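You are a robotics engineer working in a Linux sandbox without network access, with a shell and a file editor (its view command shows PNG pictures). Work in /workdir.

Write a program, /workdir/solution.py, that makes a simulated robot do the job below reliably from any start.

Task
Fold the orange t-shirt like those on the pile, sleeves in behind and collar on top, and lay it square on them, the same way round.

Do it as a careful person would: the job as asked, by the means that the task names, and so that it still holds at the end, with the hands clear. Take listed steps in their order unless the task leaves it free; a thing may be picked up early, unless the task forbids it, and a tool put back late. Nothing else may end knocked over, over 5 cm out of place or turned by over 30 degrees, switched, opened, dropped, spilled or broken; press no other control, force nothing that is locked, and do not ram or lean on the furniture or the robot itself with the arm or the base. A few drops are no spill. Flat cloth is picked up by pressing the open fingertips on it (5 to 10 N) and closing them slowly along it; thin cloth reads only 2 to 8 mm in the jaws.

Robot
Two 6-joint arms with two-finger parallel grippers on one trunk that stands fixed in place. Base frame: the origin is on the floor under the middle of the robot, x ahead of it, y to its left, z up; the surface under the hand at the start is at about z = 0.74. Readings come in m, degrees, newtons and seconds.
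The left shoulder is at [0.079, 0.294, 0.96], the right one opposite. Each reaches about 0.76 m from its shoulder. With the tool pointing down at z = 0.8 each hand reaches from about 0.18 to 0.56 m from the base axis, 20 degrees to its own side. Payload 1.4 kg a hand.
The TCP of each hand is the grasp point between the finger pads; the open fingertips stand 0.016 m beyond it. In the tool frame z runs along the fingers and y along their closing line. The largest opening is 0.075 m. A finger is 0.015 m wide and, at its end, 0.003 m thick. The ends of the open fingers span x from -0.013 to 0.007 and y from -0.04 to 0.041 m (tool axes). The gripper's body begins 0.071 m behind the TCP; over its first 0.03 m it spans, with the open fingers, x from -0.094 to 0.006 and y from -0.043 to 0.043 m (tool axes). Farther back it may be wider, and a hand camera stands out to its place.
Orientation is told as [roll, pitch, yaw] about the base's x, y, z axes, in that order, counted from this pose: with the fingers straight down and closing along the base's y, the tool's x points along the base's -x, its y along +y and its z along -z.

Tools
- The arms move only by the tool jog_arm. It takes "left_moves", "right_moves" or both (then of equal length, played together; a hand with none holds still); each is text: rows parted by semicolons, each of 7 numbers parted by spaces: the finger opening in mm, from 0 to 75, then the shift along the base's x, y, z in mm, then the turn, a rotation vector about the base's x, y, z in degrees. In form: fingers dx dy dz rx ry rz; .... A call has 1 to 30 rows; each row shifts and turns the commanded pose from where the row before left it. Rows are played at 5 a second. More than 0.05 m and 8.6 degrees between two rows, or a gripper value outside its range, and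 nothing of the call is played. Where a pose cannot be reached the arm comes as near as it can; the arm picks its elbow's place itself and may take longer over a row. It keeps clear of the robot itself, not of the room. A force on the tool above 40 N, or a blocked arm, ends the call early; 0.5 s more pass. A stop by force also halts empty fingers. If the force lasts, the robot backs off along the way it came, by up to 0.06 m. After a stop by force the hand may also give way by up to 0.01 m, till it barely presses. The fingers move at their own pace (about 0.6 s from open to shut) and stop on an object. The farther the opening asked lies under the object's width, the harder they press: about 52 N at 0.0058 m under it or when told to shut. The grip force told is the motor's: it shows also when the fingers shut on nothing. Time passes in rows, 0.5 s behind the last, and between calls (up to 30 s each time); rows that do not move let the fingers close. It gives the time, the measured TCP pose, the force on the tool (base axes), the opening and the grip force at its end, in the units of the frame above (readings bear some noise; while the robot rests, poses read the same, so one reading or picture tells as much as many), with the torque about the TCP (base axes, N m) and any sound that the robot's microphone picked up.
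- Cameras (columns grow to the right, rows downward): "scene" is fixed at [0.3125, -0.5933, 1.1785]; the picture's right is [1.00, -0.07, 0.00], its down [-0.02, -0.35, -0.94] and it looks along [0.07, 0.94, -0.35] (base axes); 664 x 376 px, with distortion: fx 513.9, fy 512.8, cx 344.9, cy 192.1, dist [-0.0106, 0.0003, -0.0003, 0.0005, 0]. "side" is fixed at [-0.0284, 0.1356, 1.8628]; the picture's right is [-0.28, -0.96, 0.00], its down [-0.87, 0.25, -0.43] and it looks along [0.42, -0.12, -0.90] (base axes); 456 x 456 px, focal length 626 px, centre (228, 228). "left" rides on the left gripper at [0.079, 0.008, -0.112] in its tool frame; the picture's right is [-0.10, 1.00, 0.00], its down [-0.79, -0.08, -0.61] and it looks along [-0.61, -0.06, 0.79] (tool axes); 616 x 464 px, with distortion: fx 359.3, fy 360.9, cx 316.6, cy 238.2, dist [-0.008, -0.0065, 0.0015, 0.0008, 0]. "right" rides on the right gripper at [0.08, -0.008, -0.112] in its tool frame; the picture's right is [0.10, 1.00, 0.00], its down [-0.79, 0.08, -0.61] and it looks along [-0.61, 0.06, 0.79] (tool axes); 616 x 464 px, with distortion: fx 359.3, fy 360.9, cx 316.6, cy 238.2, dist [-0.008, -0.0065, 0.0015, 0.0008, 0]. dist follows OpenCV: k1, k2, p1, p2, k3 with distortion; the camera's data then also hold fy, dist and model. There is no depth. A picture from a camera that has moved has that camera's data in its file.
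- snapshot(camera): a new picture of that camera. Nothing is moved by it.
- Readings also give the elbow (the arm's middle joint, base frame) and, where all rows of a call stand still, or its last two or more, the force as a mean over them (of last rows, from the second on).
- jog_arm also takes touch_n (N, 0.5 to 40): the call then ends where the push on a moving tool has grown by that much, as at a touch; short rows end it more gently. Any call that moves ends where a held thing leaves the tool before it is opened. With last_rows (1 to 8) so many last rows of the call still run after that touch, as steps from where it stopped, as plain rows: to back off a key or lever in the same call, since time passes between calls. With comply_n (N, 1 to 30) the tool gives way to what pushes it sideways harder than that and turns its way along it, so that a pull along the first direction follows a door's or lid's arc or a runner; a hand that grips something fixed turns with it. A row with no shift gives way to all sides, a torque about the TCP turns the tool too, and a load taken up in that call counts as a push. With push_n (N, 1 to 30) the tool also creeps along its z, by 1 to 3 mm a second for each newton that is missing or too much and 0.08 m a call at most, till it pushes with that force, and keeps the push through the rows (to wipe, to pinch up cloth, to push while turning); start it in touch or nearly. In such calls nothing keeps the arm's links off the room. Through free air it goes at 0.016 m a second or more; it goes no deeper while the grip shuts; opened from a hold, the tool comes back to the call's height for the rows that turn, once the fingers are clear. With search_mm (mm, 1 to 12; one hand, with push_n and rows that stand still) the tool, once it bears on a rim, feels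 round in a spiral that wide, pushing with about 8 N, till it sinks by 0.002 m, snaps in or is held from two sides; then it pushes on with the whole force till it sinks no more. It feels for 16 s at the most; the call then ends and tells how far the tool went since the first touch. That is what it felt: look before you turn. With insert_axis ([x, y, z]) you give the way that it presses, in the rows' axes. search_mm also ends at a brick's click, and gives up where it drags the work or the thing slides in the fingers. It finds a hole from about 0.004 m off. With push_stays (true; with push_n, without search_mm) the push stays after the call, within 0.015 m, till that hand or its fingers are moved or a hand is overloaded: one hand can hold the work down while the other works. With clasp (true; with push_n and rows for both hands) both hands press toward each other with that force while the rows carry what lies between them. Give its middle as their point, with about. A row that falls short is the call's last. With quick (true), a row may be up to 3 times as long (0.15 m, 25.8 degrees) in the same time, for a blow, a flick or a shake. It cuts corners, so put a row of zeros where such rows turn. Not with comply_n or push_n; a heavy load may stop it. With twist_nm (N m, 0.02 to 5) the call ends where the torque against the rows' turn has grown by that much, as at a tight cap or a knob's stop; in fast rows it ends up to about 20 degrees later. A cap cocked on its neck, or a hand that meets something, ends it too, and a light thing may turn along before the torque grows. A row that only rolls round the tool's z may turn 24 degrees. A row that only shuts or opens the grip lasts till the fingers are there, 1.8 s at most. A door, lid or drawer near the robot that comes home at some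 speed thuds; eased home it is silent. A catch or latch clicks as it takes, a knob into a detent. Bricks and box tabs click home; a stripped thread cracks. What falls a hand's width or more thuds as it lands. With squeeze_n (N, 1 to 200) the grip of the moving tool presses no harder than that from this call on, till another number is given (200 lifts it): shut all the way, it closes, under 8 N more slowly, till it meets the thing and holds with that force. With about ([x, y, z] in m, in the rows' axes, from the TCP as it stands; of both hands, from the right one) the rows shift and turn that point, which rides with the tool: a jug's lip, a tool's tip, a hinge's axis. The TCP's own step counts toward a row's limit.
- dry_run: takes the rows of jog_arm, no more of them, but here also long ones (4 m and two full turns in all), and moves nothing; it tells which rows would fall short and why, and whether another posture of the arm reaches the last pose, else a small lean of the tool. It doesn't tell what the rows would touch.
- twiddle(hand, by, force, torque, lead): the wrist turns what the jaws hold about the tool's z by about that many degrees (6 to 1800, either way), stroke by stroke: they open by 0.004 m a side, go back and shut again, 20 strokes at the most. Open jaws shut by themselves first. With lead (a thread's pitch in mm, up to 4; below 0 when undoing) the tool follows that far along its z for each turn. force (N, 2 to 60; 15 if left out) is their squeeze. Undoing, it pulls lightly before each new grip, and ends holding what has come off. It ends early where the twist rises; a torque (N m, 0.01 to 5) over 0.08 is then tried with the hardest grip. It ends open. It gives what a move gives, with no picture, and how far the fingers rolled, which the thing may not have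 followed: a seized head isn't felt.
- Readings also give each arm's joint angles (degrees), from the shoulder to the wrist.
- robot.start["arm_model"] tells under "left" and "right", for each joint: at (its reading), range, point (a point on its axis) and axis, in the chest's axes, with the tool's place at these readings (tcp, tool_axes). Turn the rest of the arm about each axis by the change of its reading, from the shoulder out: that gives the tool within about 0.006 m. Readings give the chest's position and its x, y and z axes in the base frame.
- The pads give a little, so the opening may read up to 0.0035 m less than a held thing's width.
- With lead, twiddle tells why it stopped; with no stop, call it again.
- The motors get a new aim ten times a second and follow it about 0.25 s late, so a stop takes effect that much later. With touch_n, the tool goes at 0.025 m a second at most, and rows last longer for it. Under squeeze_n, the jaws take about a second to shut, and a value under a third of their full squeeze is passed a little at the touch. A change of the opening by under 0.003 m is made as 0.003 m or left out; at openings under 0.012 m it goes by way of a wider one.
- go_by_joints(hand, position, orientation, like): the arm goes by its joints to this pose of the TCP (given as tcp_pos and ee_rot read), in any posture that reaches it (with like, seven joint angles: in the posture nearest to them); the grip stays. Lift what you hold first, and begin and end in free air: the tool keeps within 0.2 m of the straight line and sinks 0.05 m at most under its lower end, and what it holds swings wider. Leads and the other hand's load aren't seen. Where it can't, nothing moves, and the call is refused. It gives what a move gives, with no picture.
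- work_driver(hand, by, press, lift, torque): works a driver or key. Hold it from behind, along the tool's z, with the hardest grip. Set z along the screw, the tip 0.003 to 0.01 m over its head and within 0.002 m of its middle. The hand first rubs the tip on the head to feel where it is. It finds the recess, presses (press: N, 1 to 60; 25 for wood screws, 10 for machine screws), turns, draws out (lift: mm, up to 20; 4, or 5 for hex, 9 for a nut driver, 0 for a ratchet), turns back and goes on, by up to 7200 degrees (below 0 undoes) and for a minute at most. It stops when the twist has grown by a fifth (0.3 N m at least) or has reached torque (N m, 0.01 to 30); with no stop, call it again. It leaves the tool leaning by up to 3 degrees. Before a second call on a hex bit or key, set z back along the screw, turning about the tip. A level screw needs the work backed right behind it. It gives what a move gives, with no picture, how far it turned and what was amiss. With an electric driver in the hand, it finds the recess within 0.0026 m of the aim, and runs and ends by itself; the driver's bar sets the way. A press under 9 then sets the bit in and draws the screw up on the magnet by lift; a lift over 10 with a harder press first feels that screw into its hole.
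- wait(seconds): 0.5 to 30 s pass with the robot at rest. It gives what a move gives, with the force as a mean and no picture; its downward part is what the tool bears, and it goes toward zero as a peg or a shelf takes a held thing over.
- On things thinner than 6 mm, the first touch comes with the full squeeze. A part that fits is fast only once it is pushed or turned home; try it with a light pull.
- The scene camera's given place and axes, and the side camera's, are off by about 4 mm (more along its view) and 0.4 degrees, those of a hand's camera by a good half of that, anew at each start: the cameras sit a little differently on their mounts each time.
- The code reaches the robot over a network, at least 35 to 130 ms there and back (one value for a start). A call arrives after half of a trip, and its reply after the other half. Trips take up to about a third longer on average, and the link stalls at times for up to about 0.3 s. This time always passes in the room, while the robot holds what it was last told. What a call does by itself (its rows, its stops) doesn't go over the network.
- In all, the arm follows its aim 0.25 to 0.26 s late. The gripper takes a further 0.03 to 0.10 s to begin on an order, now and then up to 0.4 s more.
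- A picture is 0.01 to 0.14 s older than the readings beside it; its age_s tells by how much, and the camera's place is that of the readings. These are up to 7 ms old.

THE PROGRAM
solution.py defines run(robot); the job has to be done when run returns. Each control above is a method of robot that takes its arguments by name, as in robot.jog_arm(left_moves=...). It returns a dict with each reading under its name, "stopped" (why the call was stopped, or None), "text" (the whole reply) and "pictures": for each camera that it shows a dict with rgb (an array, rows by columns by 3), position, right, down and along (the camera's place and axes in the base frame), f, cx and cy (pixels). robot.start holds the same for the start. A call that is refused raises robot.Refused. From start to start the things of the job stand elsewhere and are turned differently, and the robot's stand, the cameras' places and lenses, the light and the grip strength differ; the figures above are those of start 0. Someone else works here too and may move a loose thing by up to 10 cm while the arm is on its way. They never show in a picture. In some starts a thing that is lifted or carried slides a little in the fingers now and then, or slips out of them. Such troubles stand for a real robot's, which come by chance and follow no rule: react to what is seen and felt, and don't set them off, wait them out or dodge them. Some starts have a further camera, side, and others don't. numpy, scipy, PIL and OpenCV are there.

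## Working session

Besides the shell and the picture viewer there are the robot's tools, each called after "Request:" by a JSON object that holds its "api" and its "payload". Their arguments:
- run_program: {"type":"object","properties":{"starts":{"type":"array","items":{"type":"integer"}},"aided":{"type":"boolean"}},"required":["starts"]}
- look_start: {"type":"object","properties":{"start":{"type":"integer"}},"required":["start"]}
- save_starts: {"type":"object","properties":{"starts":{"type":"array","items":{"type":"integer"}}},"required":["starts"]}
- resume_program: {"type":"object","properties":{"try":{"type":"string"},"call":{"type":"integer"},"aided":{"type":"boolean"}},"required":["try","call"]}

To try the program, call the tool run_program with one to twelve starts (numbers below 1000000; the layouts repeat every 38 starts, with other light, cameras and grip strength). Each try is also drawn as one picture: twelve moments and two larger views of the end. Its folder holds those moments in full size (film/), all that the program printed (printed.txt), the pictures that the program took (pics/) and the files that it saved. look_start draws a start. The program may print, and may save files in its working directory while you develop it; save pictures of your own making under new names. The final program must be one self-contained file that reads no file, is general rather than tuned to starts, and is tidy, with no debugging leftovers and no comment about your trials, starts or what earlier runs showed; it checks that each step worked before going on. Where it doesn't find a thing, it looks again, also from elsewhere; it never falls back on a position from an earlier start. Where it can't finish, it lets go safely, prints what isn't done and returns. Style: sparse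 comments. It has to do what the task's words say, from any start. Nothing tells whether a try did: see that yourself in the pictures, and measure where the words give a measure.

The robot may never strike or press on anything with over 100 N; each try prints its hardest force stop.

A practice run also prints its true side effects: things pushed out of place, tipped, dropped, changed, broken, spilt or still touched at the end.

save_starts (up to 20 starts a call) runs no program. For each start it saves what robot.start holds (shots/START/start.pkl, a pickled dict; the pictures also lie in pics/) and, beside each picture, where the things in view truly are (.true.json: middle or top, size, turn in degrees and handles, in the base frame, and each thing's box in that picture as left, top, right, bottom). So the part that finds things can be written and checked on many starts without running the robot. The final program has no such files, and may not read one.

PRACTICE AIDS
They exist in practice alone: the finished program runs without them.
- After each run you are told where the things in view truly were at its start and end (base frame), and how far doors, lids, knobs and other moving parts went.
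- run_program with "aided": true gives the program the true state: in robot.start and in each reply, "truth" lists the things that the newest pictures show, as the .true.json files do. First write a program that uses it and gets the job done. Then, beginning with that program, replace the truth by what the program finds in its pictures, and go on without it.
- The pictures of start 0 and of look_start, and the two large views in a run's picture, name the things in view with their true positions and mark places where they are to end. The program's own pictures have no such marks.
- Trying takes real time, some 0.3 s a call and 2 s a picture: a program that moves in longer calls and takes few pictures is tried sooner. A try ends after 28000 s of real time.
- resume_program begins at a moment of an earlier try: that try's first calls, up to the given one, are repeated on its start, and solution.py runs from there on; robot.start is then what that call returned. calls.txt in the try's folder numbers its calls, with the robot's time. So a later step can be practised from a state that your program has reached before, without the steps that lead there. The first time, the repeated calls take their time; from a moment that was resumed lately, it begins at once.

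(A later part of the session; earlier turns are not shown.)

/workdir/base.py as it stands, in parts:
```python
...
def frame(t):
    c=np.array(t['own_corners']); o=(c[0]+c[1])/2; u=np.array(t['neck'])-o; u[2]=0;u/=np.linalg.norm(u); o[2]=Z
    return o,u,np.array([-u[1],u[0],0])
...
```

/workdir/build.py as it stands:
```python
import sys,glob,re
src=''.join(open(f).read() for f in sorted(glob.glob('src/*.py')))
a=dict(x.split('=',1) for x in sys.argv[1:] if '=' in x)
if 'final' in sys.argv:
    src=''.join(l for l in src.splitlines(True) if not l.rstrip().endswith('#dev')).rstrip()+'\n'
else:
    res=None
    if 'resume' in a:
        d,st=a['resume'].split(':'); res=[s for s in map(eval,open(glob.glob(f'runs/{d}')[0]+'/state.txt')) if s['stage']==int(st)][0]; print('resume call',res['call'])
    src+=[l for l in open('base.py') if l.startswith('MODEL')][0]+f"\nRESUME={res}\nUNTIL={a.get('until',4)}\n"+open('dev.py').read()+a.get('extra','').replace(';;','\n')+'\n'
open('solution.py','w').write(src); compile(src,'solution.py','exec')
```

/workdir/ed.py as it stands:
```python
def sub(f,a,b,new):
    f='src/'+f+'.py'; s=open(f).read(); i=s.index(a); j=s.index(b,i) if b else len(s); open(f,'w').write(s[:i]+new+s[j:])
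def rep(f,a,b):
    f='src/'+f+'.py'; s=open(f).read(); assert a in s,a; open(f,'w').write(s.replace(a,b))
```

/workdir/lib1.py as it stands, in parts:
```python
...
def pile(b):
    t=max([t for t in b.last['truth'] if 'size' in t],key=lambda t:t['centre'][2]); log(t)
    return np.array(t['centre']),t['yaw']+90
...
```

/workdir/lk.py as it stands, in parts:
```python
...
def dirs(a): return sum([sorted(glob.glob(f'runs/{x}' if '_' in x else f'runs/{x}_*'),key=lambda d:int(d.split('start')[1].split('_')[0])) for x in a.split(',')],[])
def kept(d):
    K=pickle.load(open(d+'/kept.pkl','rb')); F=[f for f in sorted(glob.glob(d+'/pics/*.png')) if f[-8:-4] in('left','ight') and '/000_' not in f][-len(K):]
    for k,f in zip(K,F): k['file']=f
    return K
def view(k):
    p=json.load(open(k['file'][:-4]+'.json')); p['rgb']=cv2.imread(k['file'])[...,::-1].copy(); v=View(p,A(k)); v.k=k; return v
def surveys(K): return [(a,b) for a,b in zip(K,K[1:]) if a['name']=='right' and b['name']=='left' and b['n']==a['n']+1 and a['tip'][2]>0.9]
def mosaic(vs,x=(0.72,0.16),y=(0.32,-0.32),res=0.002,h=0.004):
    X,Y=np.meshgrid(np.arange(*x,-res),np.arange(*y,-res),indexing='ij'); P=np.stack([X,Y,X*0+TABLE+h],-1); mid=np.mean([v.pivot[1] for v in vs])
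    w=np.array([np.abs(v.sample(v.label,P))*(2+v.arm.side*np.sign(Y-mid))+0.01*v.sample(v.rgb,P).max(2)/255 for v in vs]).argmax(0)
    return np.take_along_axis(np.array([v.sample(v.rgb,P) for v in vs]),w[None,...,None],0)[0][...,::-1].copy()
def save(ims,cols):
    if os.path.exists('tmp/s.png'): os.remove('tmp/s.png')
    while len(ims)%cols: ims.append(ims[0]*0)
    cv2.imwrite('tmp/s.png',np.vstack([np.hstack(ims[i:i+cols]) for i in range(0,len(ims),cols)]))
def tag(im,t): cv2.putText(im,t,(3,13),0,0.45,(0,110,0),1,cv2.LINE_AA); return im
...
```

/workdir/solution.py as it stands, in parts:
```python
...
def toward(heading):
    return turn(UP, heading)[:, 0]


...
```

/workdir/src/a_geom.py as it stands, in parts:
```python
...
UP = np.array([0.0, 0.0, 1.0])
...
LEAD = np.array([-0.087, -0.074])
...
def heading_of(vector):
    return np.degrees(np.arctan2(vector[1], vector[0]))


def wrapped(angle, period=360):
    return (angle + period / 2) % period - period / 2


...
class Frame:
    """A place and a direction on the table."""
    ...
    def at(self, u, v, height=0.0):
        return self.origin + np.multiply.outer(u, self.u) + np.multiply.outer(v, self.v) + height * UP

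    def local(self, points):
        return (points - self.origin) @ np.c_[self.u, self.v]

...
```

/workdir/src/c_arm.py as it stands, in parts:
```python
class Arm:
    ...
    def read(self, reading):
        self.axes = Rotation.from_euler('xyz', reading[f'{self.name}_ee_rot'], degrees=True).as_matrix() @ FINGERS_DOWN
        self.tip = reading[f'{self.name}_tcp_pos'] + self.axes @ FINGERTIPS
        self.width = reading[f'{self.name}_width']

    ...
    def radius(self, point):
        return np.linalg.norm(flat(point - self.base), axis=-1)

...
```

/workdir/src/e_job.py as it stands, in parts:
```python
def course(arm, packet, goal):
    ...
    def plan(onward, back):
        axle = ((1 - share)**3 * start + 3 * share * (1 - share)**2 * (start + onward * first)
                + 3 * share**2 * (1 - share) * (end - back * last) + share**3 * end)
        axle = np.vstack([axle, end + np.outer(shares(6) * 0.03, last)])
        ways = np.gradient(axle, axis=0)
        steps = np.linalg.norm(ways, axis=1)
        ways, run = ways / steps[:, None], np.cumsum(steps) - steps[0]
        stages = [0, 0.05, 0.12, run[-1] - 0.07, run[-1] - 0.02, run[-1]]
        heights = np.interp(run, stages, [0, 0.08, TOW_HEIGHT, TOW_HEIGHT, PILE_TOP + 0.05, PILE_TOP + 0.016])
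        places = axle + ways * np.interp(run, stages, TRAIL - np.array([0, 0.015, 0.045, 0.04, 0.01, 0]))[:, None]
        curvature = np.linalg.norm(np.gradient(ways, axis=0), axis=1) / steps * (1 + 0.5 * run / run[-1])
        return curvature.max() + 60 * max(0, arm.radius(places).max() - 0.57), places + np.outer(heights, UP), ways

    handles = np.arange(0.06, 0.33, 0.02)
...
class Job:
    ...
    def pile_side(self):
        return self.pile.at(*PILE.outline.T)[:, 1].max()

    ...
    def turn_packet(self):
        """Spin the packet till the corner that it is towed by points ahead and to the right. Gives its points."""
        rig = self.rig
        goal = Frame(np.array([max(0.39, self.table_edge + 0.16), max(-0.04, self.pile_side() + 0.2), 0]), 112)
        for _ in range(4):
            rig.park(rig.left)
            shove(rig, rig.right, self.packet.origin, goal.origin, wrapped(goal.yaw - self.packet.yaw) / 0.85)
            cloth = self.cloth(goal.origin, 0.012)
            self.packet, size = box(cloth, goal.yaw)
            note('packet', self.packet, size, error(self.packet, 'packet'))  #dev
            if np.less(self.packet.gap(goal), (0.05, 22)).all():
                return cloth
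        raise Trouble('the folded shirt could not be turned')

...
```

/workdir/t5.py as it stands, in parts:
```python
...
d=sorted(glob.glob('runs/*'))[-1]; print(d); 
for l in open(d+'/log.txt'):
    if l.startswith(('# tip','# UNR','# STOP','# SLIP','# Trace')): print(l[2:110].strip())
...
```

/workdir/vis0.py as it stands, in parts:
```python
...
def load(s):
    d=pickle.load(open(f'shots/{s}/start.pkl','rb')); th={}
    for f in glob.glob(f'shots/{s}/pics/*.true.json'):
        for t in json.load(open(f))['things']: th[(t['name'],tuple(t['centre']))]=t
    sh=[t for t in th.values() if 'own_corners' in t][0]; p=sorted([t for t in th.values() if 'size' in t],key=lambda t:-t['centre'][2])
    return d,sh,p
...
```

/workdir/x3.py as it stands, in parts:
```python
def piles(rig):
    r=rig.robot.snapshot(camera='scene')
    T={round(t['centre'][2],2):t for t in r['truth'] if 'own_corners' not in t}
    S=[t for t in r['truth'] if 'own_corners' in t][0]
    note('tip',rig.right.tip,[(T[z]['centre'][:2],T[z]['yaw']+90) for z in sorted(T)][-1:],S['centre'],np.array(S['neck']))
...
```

View /workdir/tmp/s.png

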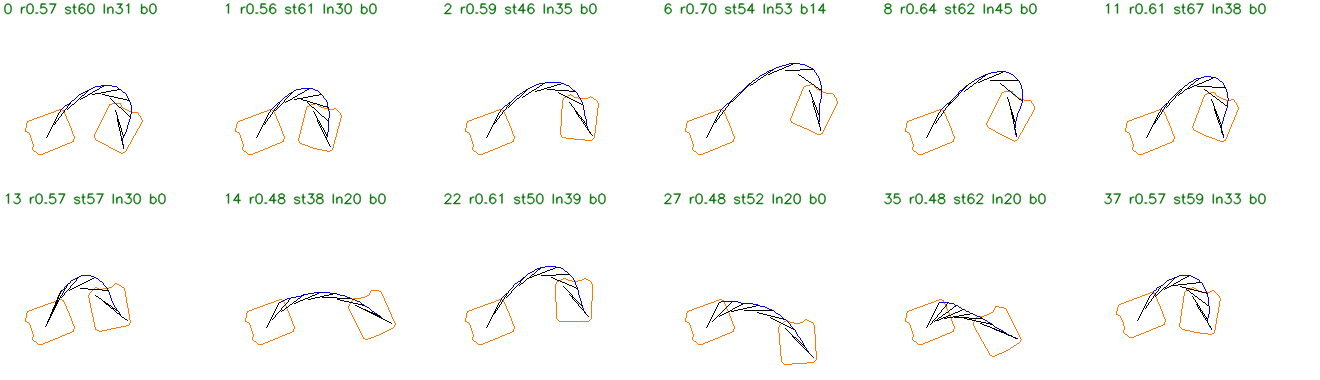

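```bash
cd /workdir; python3 - <<'E'
from ed import *
J='e_job'
rep(J,'''        goal = Frame(np.array([max(0.39, self.table_edge + 0.16), max(-0.04, self.pile_side() + 0.2), 0]), 112)
''','''        spot = np.array([max(0.39, self.table_edge + 0.16), max(-0.04, self.pile_side() + 0.2), 0])
        even_arc = 2 * (heading_of(self.pile.origin - spot) - heading_of(LEAD)) - self.pile.yaw
        goal = Frame(spot, np.clip(even_arc, 88, 120))
''')
rep(J,'''        return curvature.max() + 60 * max(0, arm.radius(places).max() - 0.57), places + np.outer(heights, UP), ways
''','''        cost = curvature.max() + 60 * max(0, arm.radius(places).max() - 0.57)
        places = arm.base + (places - arm.base) * np.minimum(1, 0.66 / arm.radius(places))[:, None]
        return cost, places + np.outer(heights, UP), ways
''')
E
python3 build.py; python3 mock2.py 0 6 8 27 14 1 37 2>&1 | grep -v "bring_over" | cut -c1-160 | tail -20
```

```text
0 sim 206 calls 126 pics 45 cpu 4 []
  6 116 ['carry', 'tow', 'new'] slack right 19 -24.2 [ 0.702 -0.364  0.891] [ 74.  14.  56.  16. -44.]
  6 117 ['carry', 'tow', 'new'] slack right 0 -241.1 [ 0.705 -0.446  0.895] [ 77.  14. 102.  15. -41.]
6 sim 214 calls 127 pics 45 cpu 4 ['UNREACHABLE right [0.716 -0.374 0.880]', 'UNREACHABLE right [0.714 -0.391 0.880]', 'UNREACHABLE right [0.711 -0.408 0.880]',
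8 sim 206 calls 126 pics 45 cpu 4 []
27 sim 204 calls 126 pics 45 cpu 3 []
14 sim 204 calls 126 pics 45 cpu 3 []
1 sim 222 calls 135 pics 47 cpu 4 []
  37 37 ['go', 'pinch', 'fold_in'] camera right 4 [ 0.489 -0.184  0.815]
  37 39 ['pinch', 'fold_in', 'new'] camera right 0 [ 0.489 -0.182  0.805]
  37 41 ['carry', 'fold_in', 'new'] slack right 22 -21.2 [0.6   0.102 0.781] [ 87.  14.  39. -12.  38.]
  37 42 ['carry', 'fold_in', 'new'] slack right 0 -243.1 [0.61  0.121 0.775] [ 86.  14.  89. -12.  39.]
  37 43 ['fold_in', 'new', 'fold_side'] slack right 0 -240.3 [0.61  0.125 0.776] [ 86.  14.  88. -10.  39.]
  37 122 ['go', 'pinch', 'tow'] camera right 1 [ 0.523 -0.197  0.811]
  37 124 ['pinch', 'tow', 'new'] camera right 0 [ 0.521 -0.196  0.769]
  37 125 ['pinch', 'tow', 'new'] camera right 0 [ 0.507 -0.189  0.788]
  37 126 ['carry', 'tow', 'new'] camera right 0 [ 0.506 -0.185  0.813]
37 sim 226 calls 136 pics 47 cpu 4 ['UNREACHABLE right [0.613 0.117 0.760]', 'UNREACHABLE right [0.613 0.121 0.760]', 'UNREACHABLE right [0.613 0.125 0.760]', '
```

```bash
cd /workdir; python3 - <<'E'
from ed import *
J='e_job'
rep(J,'''        goal = Frame(spot, np.clip(even_arc, 88, 120))
''','''        goal = min((Frame(spot, yaw) for yaw in range(88, 121, 4)),
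                   key=lambda frame: abs(frame.yaw - even_arc) + 3000 * max(0, rig.right.radius(frame.at(*LEAD)) - 0.485))
''')
rep(J,"0.66 / arm","0.645 / arm")
E
python3 build.py; python3 mock2.py 0 6 1 13 37 2>&1 | grep -v "bring_over\|fold_in" | cut -c1-160 | tail -20
```

```text
0 sim 207 calls 126 pics 45 cpu 4 []
6 sim 211 calls 126 pics 45 cpu 4 []
1 sim 223 calls 135 pics 47 cpu 5 []
  13 105 ['go', 'pinch', 'tow'] camera right 9 [ 0.491 -0.224  0.813]
  13 107 ['pinch', 'tow', 'new'] camera right 0 [ 0.489 -0.223  0.808]
13 sim 189 calls 119 pics 44 cpu 5 []
37 sim 227 calls 136 pics 47 cpu 5 ['UNREACHABLE right [0.613 0.117 0.760]', 'UNREACHABLE right [0.613 0.121 0.760]', 'UNREACHABLE right [0.613 0.125 0.760]', '
```

Request:
{"api": "run_program", "payload": {"starts": [0,1,6,7,8,9,11,14,20,27,34,35], "aided": true}}

```text
start 0: the program ran to its end; ended at 239 s after 154 calls; force stops 0; side effects: none; picture: runs/038_start0/film.png
truly, at the start (base frame, m): orange t-shirt middle [0.538, 0.072, 0.742], its own corners (two of the hem, then the upper outer ends) [[0.327, -0.12, 0.742], [0.289, 0.211, 0.742], [0.624, 0.335, 0.743], [0.68, -0.166, 0.743]], the middle of its top edge [0.74, 0.094, 0.742], 100% lying open; folded orange t-shirt middle [0.42, -0.393, 0.771], turned -118.0 degrees; folded orange t-shirt middle [0.428, -0.39, 0.75], turned -120.0 degrees
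truly, at the end (base frame, m): orange t-shirt middle [0.414, -0.388, 0.795], its own corners (two of the hem, then the upper outer ends) [[0.514, -0.424, 0.792], [0.498, -0.449, 0.791], [0.438, -0.364, 0.793], [0.408, -0.39, 0.792]], the middle of its top edge [0.504, -0.442, 0.794], 27% lying open; folded orange t-shirt middle [0.42, -0.393, 0.771], turned -118.0 degrees; folded orange t-shirt middle [0.428, -0.39, 0.75], turned -120.0 degrees

start 1: the program ran to its end; ended at 250 s after 149 calls; force stops 0; side effects: none; picture: runs/038_start1/film.png
truly, at the start (base frame, m): orange t-shirt middle [0.514, 0.113, 0.742], its own corners (two of the hem, then the upper outer ends) [[0.315, -0.091, 0.742], [0.257, 0.237, 0.742], [0.584, 0.382, 0.743], [0.671, -0.116, 0.743]], the middle of its top edge [0.714, 0.148, 0.742], 100% lying open; folded orange t-shirt middle [0.421, -0.3, 0.771], turned -105.0 degrees; folded orange t-shirt middle [0.431, -0.3, 0.75], turned -108.0 degrees
truly, at the end (base frame, m): orange t-shirt middle [0.435, -0.291, 0.792], its own corners (two of the hem, then the upper outer ends) [[0.521, -0.32, 0.79], [0.497, -0.367, 0.79], [0.437, -0.308, 0.793], [0.444, -0.273, 0.788]], the middle of its top edge [0.538, -0.333, 0.785], 32% lying open; folded orange t-shirt middle [0.421, -0.3, 0.771], turned -105.0 degrees; folded orange t-shirt middle [0.431, -0.3, 0.75], turned -108.0 degrees

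start 6: the program ran to its end; ended at 240 s after 148 calls; force stops 0; side effects: none; picture: runs/038_start6/film.png
truly, at the start (base frame, m): orange t-shirt middle [0.546, -0.097, 0.742], its own corners (two of the hem, then the upper outer ends) [[0.371, -0.323, 0.742], [0.277, -0.003, 0.742], [0.584, 0.177, 0.743], [0.728, -0.307, 0.743]], the middle of its top edge [0.74, -0.04, 0.742], 100% lying open; folded orange t-shirt middle [0.511, -0.57, 0.771], turned -114.0 degrees; folded orange t-shirt middle [0.52, -0.565, 0.75], turned -116.0 degrees
truly, at the end (base frame, m): orange t-shirt middle [0.534, -0.557, 0.79], its own corners (two of the hem, then the upper outer ends) [[0.649, -0.577, 0.781], [0.621, -0.627, 0.789], [0.557, -0.547, 0.786], [0.56, -0.581, 0.794]], the middle of its top edge [0.618, -0.599, 0.788], 31% lying open; folded orange t-shirt middle [0.511, -0.57, 0.771], turned -114.0 degrees; folded orange t-shirt middle [0.52, -0.565, 0.75], turned -116.0 degrees

start 7: the program ran to its end; ended at 230 s after 147 calls; force stops 0; side effects: none; picture: runs/038_start7/film.png
truly, at the start (base frame, m): orange t-shirt middle [0.523, -0.089, 0.742], its own corners (two of the hem, then the upper outer ends) [[0.347, -0.314, 0.742], [0.254, 0.006, 0.742], [0.563, 0.185, 0.743], [0.703, -0.3, 0.743]], the middle of its top edge [0.718, -0.033, 0.742], 100% lying open; folded orange t-shirt middle [0.501, -0.569, 0.771], turned -75.0 degrees; folded orange t-shirt middle [0.511, -0.557, 0.75], turned -77.0 degrees
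truly, at the end (base frame, m): orange t-shirt middle [0.515, -0.57, 0.794], its own corners (two of the hem, then the upper outer ends) [[0.614, -0.543, 0.79], [0.633, -0.583, 0.79], [0.515, -0.535, 0.786], [0.546, -0.597, 0.795]], the middle of its top edge [0.611, -0.562, 0.789], 28% lying open; folded orange t-shirt middle [0.501, -0.569, 0.771], turned -75.0 degrees; folded orange t-shirt middle [0.511, -0.557, 0.75], turned -77.0 degrees

start 8: the program ran to its end; ended at 236 s after 147 calls; force stops 0; side effects: none; picture: runs/038_start8/film.png
truly, at the start (base frame, m): orange t-shirt middle [0.487, 0.027, 0.742], its own corners (two of the hem, then the upper outer ends) [[0.33, -0.211, 0.742], [0.211, 0.1, 0.742], [0.503, 0.303, 0.743], [0.684, -0.168, 0.743]], the middle of its top edge [0.676, 0.1, 0.742], 100% lying open; folded orange t-shirt middle [0.48, -0.455, 0.771], turned -118.0 degrees; folded orange t-shirt middle [0.489, -0.451, 0.75], turned -121.0 degrees
truly, at the end (base frame, m): orange t-shirt middle [0.472, -0.427, 0.792], its own corners (two of the hem, then the upper outer ends) [[0.57, -0.439, 0.791], [0.527, -0.497, 0.79], [0.503, -0.442, 0.786], [0.492, -0.406, 0.788]], the middle of its top edge [0.561, -0.493, 0.783], 31% lying open; folded orange t-shirt middle [0.48, -0.455, 0.771], turned -118.0 degrees; folded orange t-shirt middle [0.488, -0.451, 0.75], turned -121.0 degrees

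start 9: the program ran to its end; ended at 238 s after 153 calls; force stops 0; side effects: none; picture: runs/038_start9/film.png
truly, at the start (base frame, m): orange t-shirt middle [0.513, -0.02, 0.742], its own corners (two of the hem, then the upper outer ends) [[0.257, -0.146, 0.742], [0.312, 0.183, 0.742], [0.668, 0.21, 0.743], [0.584, -0.288, 0.743]], the middle of its top edge [0.713, -0.054, 0.742], 100% lying open; folded orange t-shirt middle [0.421, -0.48, 0.771], turned -71.0 degrees; folded orange t-shirt middle [0.429, -0.47, 0.75], turned -74.0 degrees
truly, at the end (base frame, m): orange t-shirt middle [0.402, -0.463, 0.792], its own corners (two of the hem, then the upper outer ends) [[0.497, -0.381, 0.791], [0.512, -0.452, 0.792], [0.409, -0.447, 0.787], [0.385, -0.437, 0.79]], the middle of its top edge [0.497, -0.438, 0.791], 31% lying open

start 11: the program ran to its end; ended at 236 s after 142 calls; force stops 0; side effects: none; picture: runs/038_start11/film.png
truly, at the start (base frame, m): orange t-shirt middle [0.531, 0.111, 0.742], its own corners (two of the hem, then the upper outer ends) [[0.354, -0.113, 0.742], [0.263, 0.207, 0.742], [0.572, 0.385, 0.743], [0.71, -0.1, 0.743]], the middle of its top edge [0.726, 0.167, 0.742], 100% lying open
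truly, at the end (base frame, m): orange t-shirt middle [0.478, -0.375, 0.793], its own corners (two of the hem, then the upper outer ends) [[0.573, -0.41, 0.791], [0.543, -0.462, 0.793], [0.52, -0.375, 0.786], [0.497, -0.402, 0.791]], the middle of its top edge [0.566, -0.43, 0.789], 30% lying open; folded orange t-shirt middle [0.474, -0.379, 0.771], turned -112.0 degrees; folded orange t-shirt middle [0.483, -0.375, 0.75], turned -114.0 degrees

start 14: the program ran to its end; ended at 228 s after 145 calls; force stops 0; side effects: none; picture: runs/038_start14/film.png
truly, at the start (base frame, m): orange t-shirt middle [0.456, -0.115, 0.742], its own corners (two of the hem, then the upper outer ends) [[0.226, -0.283, 0.742], [0.223, 0.05, 0.742], [0.569, 0.138, 0.743], [0.573, -0.366, 0.743]], the middle of its top edge [0.659, -0.114, 0.742], 100% lying open; folded orange t-shirt middle [0.435, -0.554, 0.771], turned -66.0 degrees; folded orange t-shirt middle [0.442, -0.547, 0.75], turned -69.0 degrees
truly, at the end (base frame, m): orange t-shirt middle [0.43, -0.538, 0.791], its own corners (two of the hem, then the upper outer ends) [[0.509, -0.468, 0.791], [0.527, -0.542, 0.79], [0.458, -0.496, 0.789], [0.445, -0.527, 0.791]], the middle of its top edge [0.525, -0.497, 0.789], 31% lying open

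start 20: the program ran to its end; ended at 224 s after 141 calls; force stops 0; side effects: none; picture: runs/038_start20/film.png
truly, at the start (base frame, m): orange t-shirt middle [0.457, -0.118, 0.742], its own corners (two of the hem, then the upper outer ends) [[0.2, -0.242, 0.742], [0.258, 0.086, 0.742], [0.614, 0.111, 0.743], [0.527, -0.386, 0.743]], the middle of its top edge [0.657, -0.153, 0.742], 100% lying open; folded orange t-shirt middle [0.416, -0.551, 0.771], turned -102.0 degrees; folded orange t-shirt middle [0.426, -0.553, 0.75], turned -105.0 degrees
truly, at the end (base frame, m): orange t-shirt middle [0.409, -0.527, 0.791], its own corners (two of the hem, then the upper outer ends) [[0.521, -0.532, 0.79], [0.497, -0.586, 0.79], [0.437, -0.496, 0.79], [0.409, -0.529, 0.79]], the middle of its top edge [0.511, -0.533, 0.792], 31% lying open; folded orange t-shirt middle [0.416, -0.551, 0.771], turned -102.0 degrees; folded orange t-shirt middle [0.426, -0.553, 0.75], turned -105.0 degrees

start 27: the program ran to its end; ended at 237 s after 147 calls; force stops 0; side effects: none; picture: runs/038_start27/film.png
truly, at the start (base frame, m): orange t-shirt middle [0.435, -0.018, 0.742], its own corners (two of the hem, then the upper outer ends) [[0.243, -0.228, 0.742], [0.174, 0.097, 0.742], [0.495, 0.253, 0.743], [0.599, -0.241, 0.743]], the middle of its top edge [0.633, 0.024, 0.742], 100% lying open; folded orange t-shirt middle [0.297, -0.485, 0.771], turned -86.0 degrees; folded orange t-shirt middle [0.309, -0.479, 0.75], turned -89.0 degrees
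truly, at the end (base frame, m): orange t-shirt middle [0.283, -0.478, 0.794], its own corners (two of the hem, then the upper outer ends) [[0.386, -0.449, 0.791], [0.383, -0.491, 0.791], [0.278, -0.5, 0.788], [0.301, -0.492, 0.805]], the middle of its top edge [0.383, -0.487, 0.794], 28% lying open; folded orange t-shirt middle [0.297, -0.485, 0.771], turned -86.0 degrees; folded orange t-shirt middle [0.309, -0.479, 0.75], turned -89.0 degrees

start 34: the program ran to its end; ended at 240 s after 148 calls; force stops 0; side effects: none; picture: runs/038_start34/film.png
truly, at the start (base frame, m): orange t-shirt middle [0.522, -0.023, 0.742], its own corners (two of the hem, then the upper outer ends) [[0.311, -0.215, 0.742], [0.273, 0.116, 0.742], [0.608, 0.24, 0.743], [0.664, -0.261, 0.743]], the middle of its top edge [0.724, -0.001, 0.742], 100% lying open
truly, at the end (base frame, m): orange t-shirt middle [0.497, -0.526, 0.792], its own corners (two of the hem, then the upper outer ends) [[0.553, -0.461, 0.791], [0.58, -0.509, 0.789], [0.5, -0.476, 0.79], [0.542, -0.52, 0.792]], the middle of its top edge [0.583, -0.447, 0.782], 31% lying open; folded orange t-shirt middle [0.503, -0.531, 0.771], turned -56.0 degrees; folded orange t-shirt middle [0.507, -0.526, 0.75], turned -59.0 degrees

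start 35: the program ran to its end; ended at 234 s after 145 calls; force stops 0; side effects: none; picture: runs/038_start35/film.png
truly, at the start (base frame, m): orange t-shirt middle [0.441, 0.021, 0.742], its own corners (two of the hem, then the upper outer ends) [[0.221, -0.16, 0.742], [0.199, 0.173, 0.742], [0.539, 0.281, 0.743], [0.572, -0.223, 0.743]], the middle of its top edge [0.643, 0.034, 0.742], 100% lying open; folded orange t-shirt middle [0.351, -0.38, 0.771], turned -62.0 degrees; folded orange t-shirt middle [0.357, -0.375, 0.75], turned -64.0 degrees
truly, at the end (base frame, m): orange t-shirt middle [0.336, -0.372, 0.792], its own corners (two of the hem, then the upper outer ends) [[0.395, -0.288, 0.791], [0.43, -0.346, 0.791], [0.343, -0.32, 0.791], [0.376, -0.375, 0.791]], the middle of its top edge [0.43, -0.324, 0.784], 29% lying open; folded orange t-shirt middle [0.35, -0.38, 0.771], turned -62.0 degrees; folded orange t-shirt middle [0.357, -0.375, 0.75], turned -64.0 degrees
```

```bash
cd /workdir; cat > ev.py <<'E'
from lk import *
np.set_printoptions(precision=0,suppress=True,linewidth=200)
R=[]
for d in dirs(sys.argv[1]):
    L=open(d+'/log.txt').read().splitlines(); e=[l for l in L if l.startswith('# END')]
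    if not e: print(d,'no end'); continue
    s,p=eval(e[0][6:].replace('} {','},{').replace('} None','},None')); f=Frame(np.array(p['centre']),p['yaw']+90)
    C=f.local(np.array(s['corners']))*1000; C=np.array([C[(C@k).argmax()] for k in ([-1,-1],[-1,1],[1,1],[1,-1])])
    near=np.degrees(np.arctan2(C[0,0]-C[1,0],C[1,1]-C[0,1])); side=np.degrees(np.arctan2(*(C[2]+C[3]-C[0]-C[1])[::-1]))
    pe=[l for l in L if l.startswith('# pile')][-1].split('err')[-1]; c=f.local(np.array(s['centre']))*1000; nk=f.local(np.array(s['neck']))*1000
    ev=[l[2:6] for l in L if l.startswith(('# MISS','# SLIP','# STOP','# UNRE'))]
    print(d[14:].ljust(3),'c',c,'NR',C[0],'NL',C[1],'FL',C[2],'FR',C[3],'neck',nk,'yaw %.0f %.0f'%(near,side),'top %.0f'%((s['top_z']-0.782)*1000),'pe',pe,*set(ev))
    R.append(np.r_[c,C.ravel(),nk,near,side])
print('mean',np.mean(R,0)); print('sd  ',np.std(R,0))
E
python3 ev.py 038; cat > endv.py <<'E'
import sys
from lk import *
ims=[]
for d in dirs(sys.argv[1]):
    K=kept(d)[-3:]
    for i in eval(sys.argv[4]) if len(sys.argv)>4 else range(3):
        k=K[i]; im=cv2.imread(k['file'])[::-1,::-1]; im=im[170:,130:490] if i==0 else im[100:394,80:540]
        ims.append(tag(cv2.resize(im,(int(360*float(sys.argv[2])),int(294*float(sys.argv[2]))),interpolation=cv2.INTER_AREA),d[14:]))
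save(ims,int(sys.argv[3]))
E
python3 endv.py 038 0.95 4 '[0]'
```

```text
0   c [-8.  2.] NR [-100.  -84.] NL [-101.   80.] FL [104.  85.] FR [ 91. -94.] neck [97. -4.] yaw 0 -1 top 40 pe  [-2.2  2.   1.8] MISS
1   c [11. 12.] NR [-100.  -69.] NL [-60. 117.] FL [117. 103.] FR [  90. -107.] neck [122.  -2.] yaw -12 -8 top 34 pe  [ 3.6 -0.3  1.3]
6   c [16. 21.] NR [-85. -74.] NL [-73. 118.] FL [138. 101.] FR [127. -71.] neck [110.  17.] yaw -3 -2 top 29 pe  [17.7 -5.4  2.5]
7   c [13. -5.] NR [-94. -77.] NL [-70.  95.] FL [143.  57.] FR [ 111. -107.] neck [108. -22.] yaw -8 -9 top 37 pe  [12.4  1.2  1.5]
8   c [-20.  21.] NR [-123.  -71.] NL [-96. 120.] FL [ 82. 109.] FR [ 75. -97.] neck [89.  4.] yaw -8 -6 top 38 pe  [-2.9 -3.  -0.7]
9   c [-12.  22.] NR [-103.  -80.] NL [-101.  112.] FL [107. 118.] FR [108. -58.] neck [86. 15.] yaw -0 4 top 36 pe  [ 7.8 10.2  0.1]
11  c [2. 5.] NR [-107.  -74.] NL [-71. 117.] FL [129.  65.] FR [  87. -109.] neck [104. -13.] yaw -11 -13 top 37 pe  [ 4.5 -1.9  1. ]
14  c [ 2. 17.] NR [-96. -86.] NL [-92. 113.] FL [115. 105.] FR [107. -84.] neck [105.  15.] yaw -1 -1 top 31 pe  [ 3.5 -4.2  1.3]
20  c [-12.  22.] NR [-101.  -78.] NL [-92. 123.] FL [116.  90.] FR [ 95. -84.] neck [89. 37.] yaw -3 -6 top 32 pe  [ 4.4 -2.3  1.8]
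27  c [-13.   8.] NR [-108.  -86.] NL [-101.   99.] FL [98. 99.] FR [ 94. -79.] neck [86. -8.] yaw -2 1 top 40 pe  [ 6.3  6.6 -0.1]
34  c [-2.  8.] NR [-102.  -85.] NL [-100.  102.] FL [ 85. 117.] FR [112. -62.] neck [113.  25.] yaw -0 5 top 30 pe  [-7.  -1.7  1.8] MISS
35  c [-9. 14.] NR [-94. -83.] NL [-115.  101.] FL [ 79. 119.] FR [102. -75.] neck [97. 12.] yaw 7 4 top 30 pe  [-1.1  3.1  0.8]
mean [  -3.   12. -101.  -79.  -89.  108.  109.   97.  100.  -86.  101.    7.   -4.   -3.]
sd   [11.  8.  9.  6. 16. 12. 20. 19. 13. 17. 11. 16.  5.  5.]
```

View /workdir/tmp/s.png

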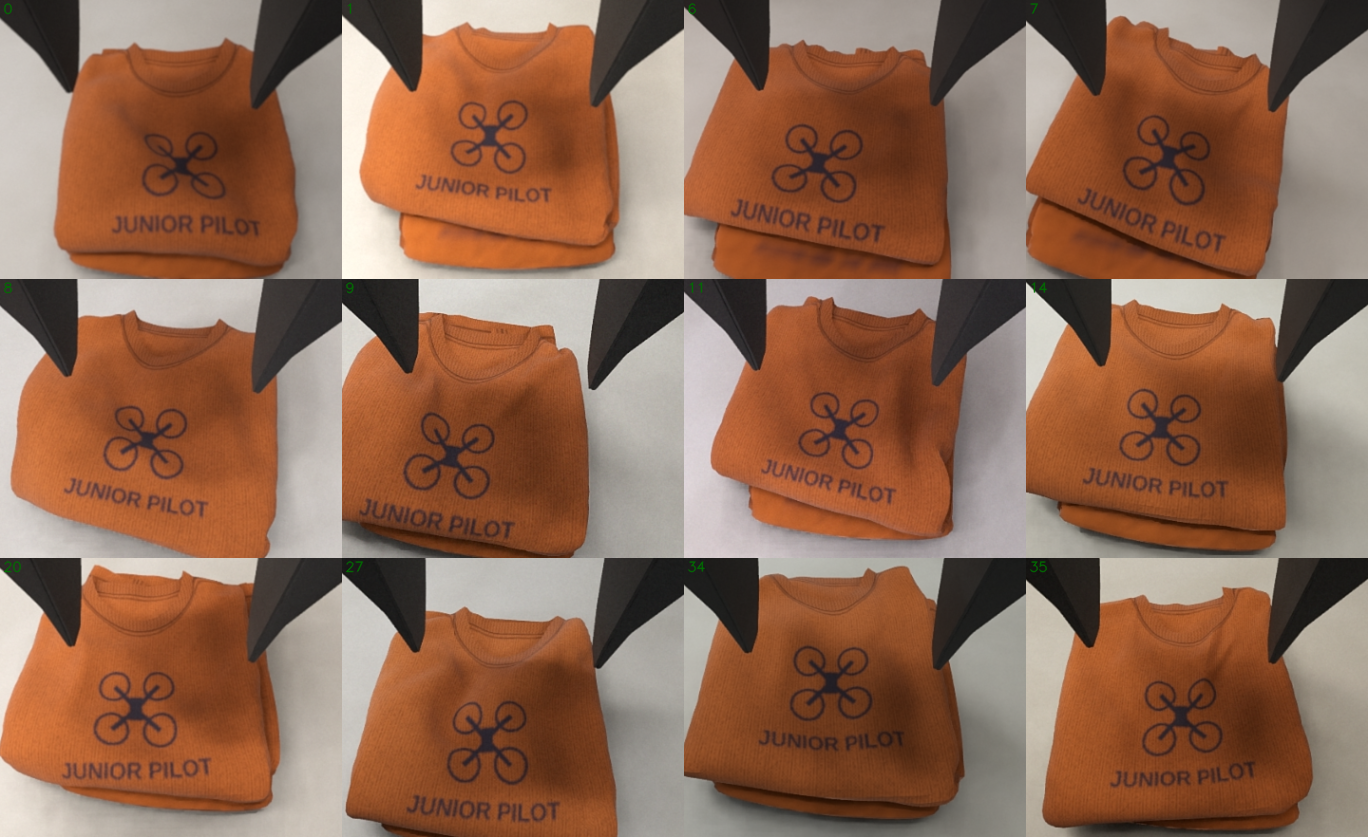

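```bash
cd /workdir; cat > t6.py <<'E'
from lk import *
np.set_printoptions(precision=0,suppress=True,linewidth=200)
def tr(k): return [t for t in k['truth'] if 'own_corners' in t][0]
def fr(s,yaw):
    f=Frame(np.array(s['centre']),yaw); C=f.local(np.array(s['corners'])); C=np.array([C[(C@k).argmax()] for k in ([-1,-1],[-1,1],[1,1],[1,-1])])
    near=np.degrees(np.arctan2(C[0,0]-C[1,0],C[1,1]-C[0,1])); side=np.degrees(np.arctan2(*(C[2]+C[3]-C[0]-C[1])[::-1]))
    return Frame(f.origin,yaw+(near+side)/2),near-side,f.at(*C.T)
for d in dirs(sys.argv[1]):
    K=kept(d); L=open(d+'/log.txt').read().splitlines(); s,p=eval([l for l in L if l.startswith('# END')][0][6:].replace('} {','},{')); P=Frame(np.array(p['centre']),p['yaw']+90)
    pk=[l for l in L if l.startswith('# packet')][-1]; y=float(pk.split('>')[0].split()[-1]); sz=pk.split('[')[1].split(']')[0]
    a,b,C=fr(tr(K[-6]),y); held=np.array([l for l in L if 'pinch tow' in l][-1].split('[')[1].split(']')[0].split(),float)
    e,b2,C2=fr(tr(K[-4]),P.yaw); z,b3,C3=fr(s,P.yaw); tip=K[-4]['tip']
    print(d[14:].ljust(3),'sz',sz,'yawest %.0f'%(y-a.yaw),'NR0',a.local(C[0])*1000,'held',a.local(held)*1000,'%.0f'%heading_of(a.local(held)),'| end tip',e.local(tip)*1000,'%.0f'%heading_of(e.local(tip)),'trail %.0f'%(wrapped(heading_of(tip-e.origin)-P.yaw)),'yaw %.0f %.0f'%(e.yaw-P.yaw,z.yaw-P.yaw),'shear %.0f %.0f'%(b,b3),'tipP',P.local(tip)*1000,'rel',P.local(z.origin)*1000-P.local(e.origin)*1000)
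E
python3 t6.py 038
```

```text
0   sz 0.211 0.197 yawest 1 NR0 [-90. -85.] held [-67. -69.] -134 | end tip [-79. -74.] -137 trail -135 yaw 2 -0 shear 2 1 tipP [-83. -76.] rel [-0.  1.]
1   sz 0.214 0.215 yawest 6 NR0 [ -90. -106.] held [-70. -88.] -129 | end tip [ -79. -102.] -128 trail -137 yaw -9 -10 shear -0 -4 tipP [-83. -76.] rel [-0.  1.]
6   sz 0.209 0.206 yawest 4 NR0 [-92. -96.] held [-60. -83.] -126 | end tip [ -78. -107.] -126 trail -128 yaw -2 -3 shear -2 -1 tipP [-67. -84.] rel [1. 1.]
7   sz 0.212 0.186 yawest 6 NR0 [-94. -86.] held [-67. -64.] -136 | end tip [-71. -83.] -131 trail -140 yaw -9 -9 shear 1 1 tipP [-71. -76.] rel [0. 1.]
8   sz 0.216 0.217 yawest 2 NR0 [ -82. -105.] held [-60. -81.] -127 | end tip [ -59. -102.] -120 trail -127 yaw -6 -7 shear 5 -3 tipP [-90. -74.] rel [-0.  1.]
9   sz 0.229 0.201 yawest -2 NR0 [-94. -97.] held [-84. -71.] -140 | end tip [-72. -80.] -132 trail -129 yaw 3 2 shear -3 -4 tipP [-80. -62.] rel [0. 0.]
11  sz 0.208 0.207 yawest 3 NR0 [-92. -98.] held [-59. -85.] -125 | end tip [-65. -93.] -125 trail -135 yaw -10 -12 shear -2 2 tipP [-78. -76.] rel [-0.  1.]
14  sz 0.209 0.215 yawest 4 NR0 [ -88. -102.] held [-72. -81.] -131 | end tip [-84. -96.] -131 trail -130 yaw 1 -1 shear 2 -1 tipP [-79. -81.] rel [-1.  0.]
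20  sz 0.212 0.218 yawest 3 NR0 [ -86. -103.] held [-62. -90.] -124 | end tip [ -64. -102.] -122 trail -125 yaw -3 -4 shear 3 3 tipP [-80. -78.] rel [-0.  1.]
27  sz 0.226 0.192 yawest -1 NR0 [-86. -88.] held [-66. -70.] -133 | end tip [-67. -73.] -133 trail -133 yaw 0 -1 shear 0 -3 tipP [-80. -65.] rel [0. 0.]
34  sz 0.229 0.206 yawest 1 NR0 [-92. -98.] held [-78. -73.] -137 | end tip [-96. -77.] -141 trail -136 yaw 6 2 shear 2 -6 tipP [-91. -79.] rel [1. 1.]
35  sz 0.209 0.195 yawest 4 NR0 [-95. -94.] held [-73. -70.] -136 | end tip [-87. -76.] -139 trail -131 yaw 8 5 shear -1 3 tipP [-85. -75.] rel [0. 1.]
```

```bash
cd /workdir; for s in 0 1 6 7 8 9 11 14 20 27 34 35; do echo $s $(grep '^# profile' runs/038_start$s/log.txt | awk '$9<0.15' | sed 's/.*\[//; s/\].*//; s/0\.//g' | tr '\n' '|') $(grep '^# strip' runs/038_start$s/log.txt | tail -2| sed 's/# strip <[^ ]* //'); done; python3 lk.py 038 12 '[-3:-2]' 'res=0.00225,x=(0.7,0.19),y=(0.125,-0.125),h=0.006'; cp tmp/s.png tmp/a.png; cat > t7.py <<'E'
from lk import *
ims=[]
for d in dirs(sys.argv[1]):
    p=surveys(kept(d))[-1]; vs=[view(k) for k in p]; m=(vs[0].pivot+vs[1].pivot)/2
    ims.append(tag(mosaic(vs,x=(m[0]+0.167,m[0]-0.167),y=(m[1]+0.167,m[1]-0.167),res=0.0015,h=0.012),d[14:]))
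save(ims,6); a=cv2.imread('tmp/a.png'); b=cv2.imread('tmp/s.png'); w=min(a.shape[1],b.shape[1]); cv2.imwrite('tmp/s.png',np.vstack([a[:,:w],b[:,:w]]))
E
python3 t7.py 038
```

```text
0 097 099 098 095 099|095 095 084 074 065| -0.012 -6.0> [0.429 0.186] -0.005 -9.5> [0.206 0.200]
1 093 094 094 092 095|100 103 104 104 103| 0.033 -0.5> [0.418 0.191] 0.028 0.0> [0.225 0.221]
6 098 092 092 098 103|096 096 100 100 102| -0.013 0.0> [0.419 0.179] -0.017 -1.5> [0.208 0.210]
7 095 084 078 082 089|099 101 100 100 101| -0.005 0.5> [0.419 0.171] -0.010 0.0> [0.208 0.196]
8 099 109 104 099 099|097 095 084 073 065| -0.023 -6.5> [0.430 0.200] -0.004 -9.5> [0.207 0.215]
9 095 099 103 095 091|103 099 090 076 066| -0.015 -9.0> [0.424 0.203] 0.014 -16.0> [0.214 0.217]
11 094 100 094 093 094|098 099 094 086 082| 0.003 -2.0> [0.430 0.188] -0.002 -7.5> [0.208 0.208]
14 108 109 102 098 099|089 085 078 073 072| -0.033 0.0> [0.429 0.184] -0.031 -2.5> [0.205 0.219]
20 095 105 096 095 099|095 093 096 088 084| -0.023 -0.5> [0.431 0.186] -0.023 -2.0> [0.209 0.219]
27 096 098 092 096 106|095 101 100 099 099| -0.007 0.0> [0.419 0.190] -0.008 -2.5> [0.204 0.211]
34 100 101 088 091 100|099 095 096 095 099| -0.010 0.0> [0.431 0.184] -0.013 2.0> [0.217 0.215]
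35 088 086 090 087 092|108 106 102 093 089| 0.007 -5.0> [0.428 0.187] 0.022 -7.0> [0.215 0.193]
```

View /workdir/tmp/s.png

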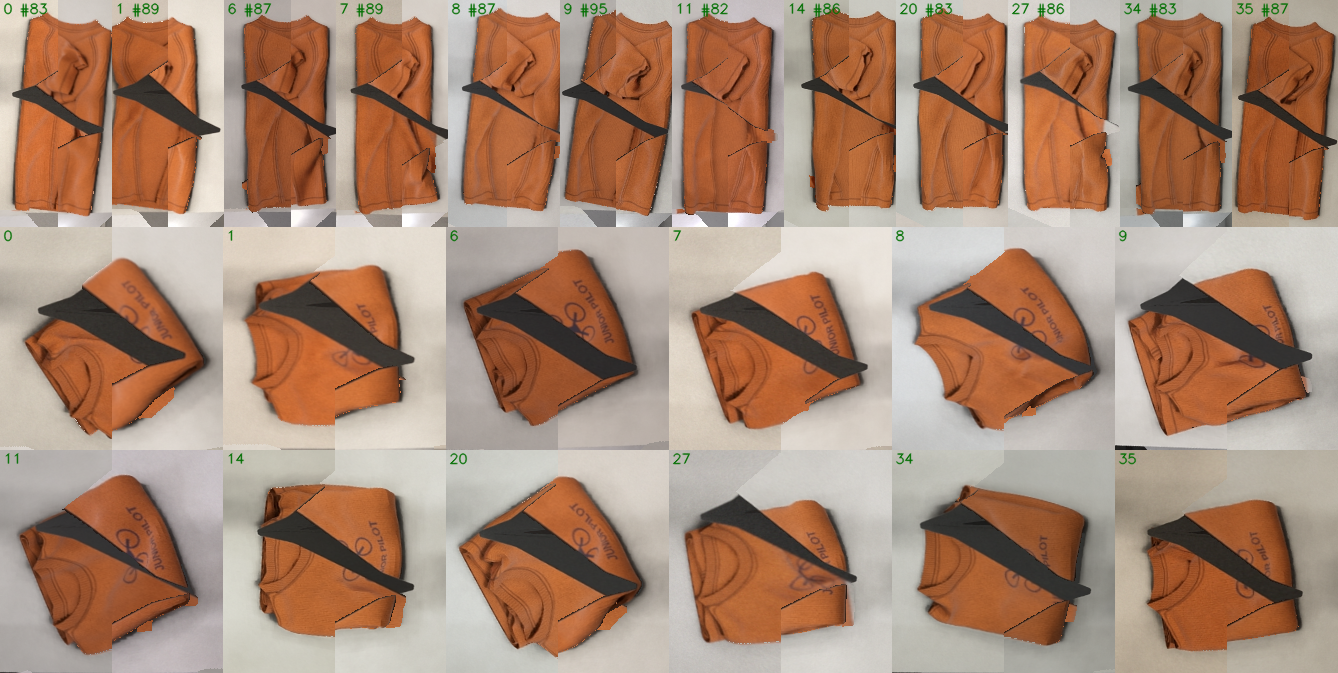

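```bash
cd /workdir; cat > t8.py <<'E'
import glob,sys,re
from lk import dirs,kept
from vis0 import load
exec(open('t6.py').read().split('for d in dirs')[0])
D=[]
for d in dirs(sys.argv[1]):
    g={}; exec(open(d+'/solution.py').read(),g); g['note']=lambda *a:0
    L=open(d+'/log.txt').read().splitlines(); e=[l for l in L if l.startswith('# END')]
    if not e or not any('carry tow' in l for l in L): continue
    s,p=eval(e[0][6:].replace('} {','},{')); P=Frame(np.array(p['centre']),p['yaw']+90)
    F=lambda l:(lambda x:g['Frame'](np.r_[x[:2],0],x[2]))(np.array(l.split('<')[1].split('>')[0].split(),float))
    pk=[l for l in L if l.startswith('# packet')][-1]; pack=F(pk); pile=F([l for l in L if l.startswith('# pile')][-1]); sz=np.array(pk.split('[')[1].split(']')[0].split(),float)
    held=np.array([l for l in L if 'pinch tow' in l][-1].split('[')[1].split(']')[0].split(),float)
    arm=g['Arm']('right',-1,load(0)[0]); pl,w=g['course'](arm,g['Frame'](pack.origin+held-pack.at(*g['LEAD']),pack.yaw),pile)
    z,_,_=fr(s,P.yaw); D.append((d[14:],pl,w,z.yaw,sz,heading_of(pack.local(held)),P.local(z.origin),pile,z))
def sim(pl,w,dh,dl):
    h=heading_of(w[0])
    for a,b in zip(pl,pl[1:]):
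        H=b[2]-0.74; d=dl+(dh-dl)*(H/0.14)**2; h+=np.degrees((b-a)@toward(h+90)/d)
    return h
for name,free in (('trail',[0,2]),('+width',[0,2,3]),('+lead',[0,2,4]),('+low',[0,1,2,3])):
    x0=np.array([0.135,0.18,139.6,0,0])
    def res(y):
        x=x0.copy(); x[free]=y; return np.array([wrapped(sim(pl,w,*x[:2])+x[2]+x[3]*(sz[1]-sz[0])*100+x[4]*(ld+132)-yaw) for _,pl,w,yaw,sz,ld,*_ in D])
    r=least_squares(res,x0[free],x_scale=np.array([.01,.01,1,1,.1])[free]); print(name,np.round(r.x,3).tolist(),'sd %.1f'%r.fun.std(),r.fun)
E
python3 t8.py 038
```

```text
trail [0.083, 144.73] sd 3.9 [-7.  2.  3.  8. -3. -4.  2.  3.  2. -1. -1. -5.]
+width [0.092, 142.663, -0.771] sd 3.8 [-6.  2.  3.  9. -3. -3.  2.  1.  1.  0. -0. -5.]
+lead [0.076, 145.831, 0.112] sd 3.9 [-7.  2.  2.  7. -2. -4.  2.  3.  3. -1. -1. -5.]
+low [0.08, 0.061, 142.687, -0.783] sd 3.8 [-6.  3. -0.  9. -2. -3.  2.  1.  1.  0. -0. -5.]
```

```bash
cd /workdir; for r in 038_start0 038_start34 033_start3 033_start35; do grep -B2 -A3 'MISS\|SLIP' runs/$r/log.txt | cut -c1-125; echo; done
```

```text
129 194.6 go pinch r [0.502 -0.049 0.722] err [ 9  0 22] [ 13 -30  78] F [-2 -2  5] w 0.0374
131 197.2 pinch tow r [0.485 -0.045 0.718] err [17  4 24] [ 13 -34  78] F [5 0 7] w 0.0
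# MISS
132 198.6 pinch tow r [0.502 -0.049 0.760] err [5 7 7] [ 14 -32  78] F [-6 -1  0] w 0.0371
133 199.9 travel pinch r [0.501 -0.055 0.790] err [ 1 -1 -8] [ 12 -25  78] F [ 7  2 -2] w 0.0399
# corner right [0.512 -0.057 0.740] [0.510 -0.064 0.740]

98 149.9 go pinch l [0.645 0.073 0.719] err [10 -1 27] [ -4 -41 -33] F [-2  1  4] w 0.0332
100 152.5 pinch bring_over l [0.637 0.059 0.718] err [22  1 29] [ -3 -44 -33] F [2 0 4] w 0.0012
# MISS
101 153.7 pinch bring_over l [0.645 0.073 0.760] err [  5  -5 -12] [ -4 -41 -32] F [-1 -1 -2] w 0.0322
102 155.2 travel pinch l [0.647 0.073 0.790] err [ -5   6 -19] [ -2 -36 -32] F [-3  2 -3] w 0.0353
# corner left [0.653 0.082 0.740] [0.648 0.076 0.740]


63 92.9 carry fold_hem l [0.240 0.048 0.758] err [ 6 76 12] [ 2  8 -2] F [0 0 0] w 0.0
# STOP [] stopped in row 4 (left hand): the held thing left the tool; the commanded pose is now the measured one
# SLIP
64 94.3 let_go carry l [0.246 0.124 0.770] err [0 0 0] [ 2  8 -2] F [-1  1  0] w 0.0241
65 96.0 go let_go l [0.246 0.124 0.830] err [-2  2 -7] [ 2  9 -2] F [ 1  0 -2] w 0.0241
66 99.0 travel survey r [0.370 -0.223 0.930] err [-4 -1 -3] [ 0  0 81] F [-5 -3 -1] w 0.0
```

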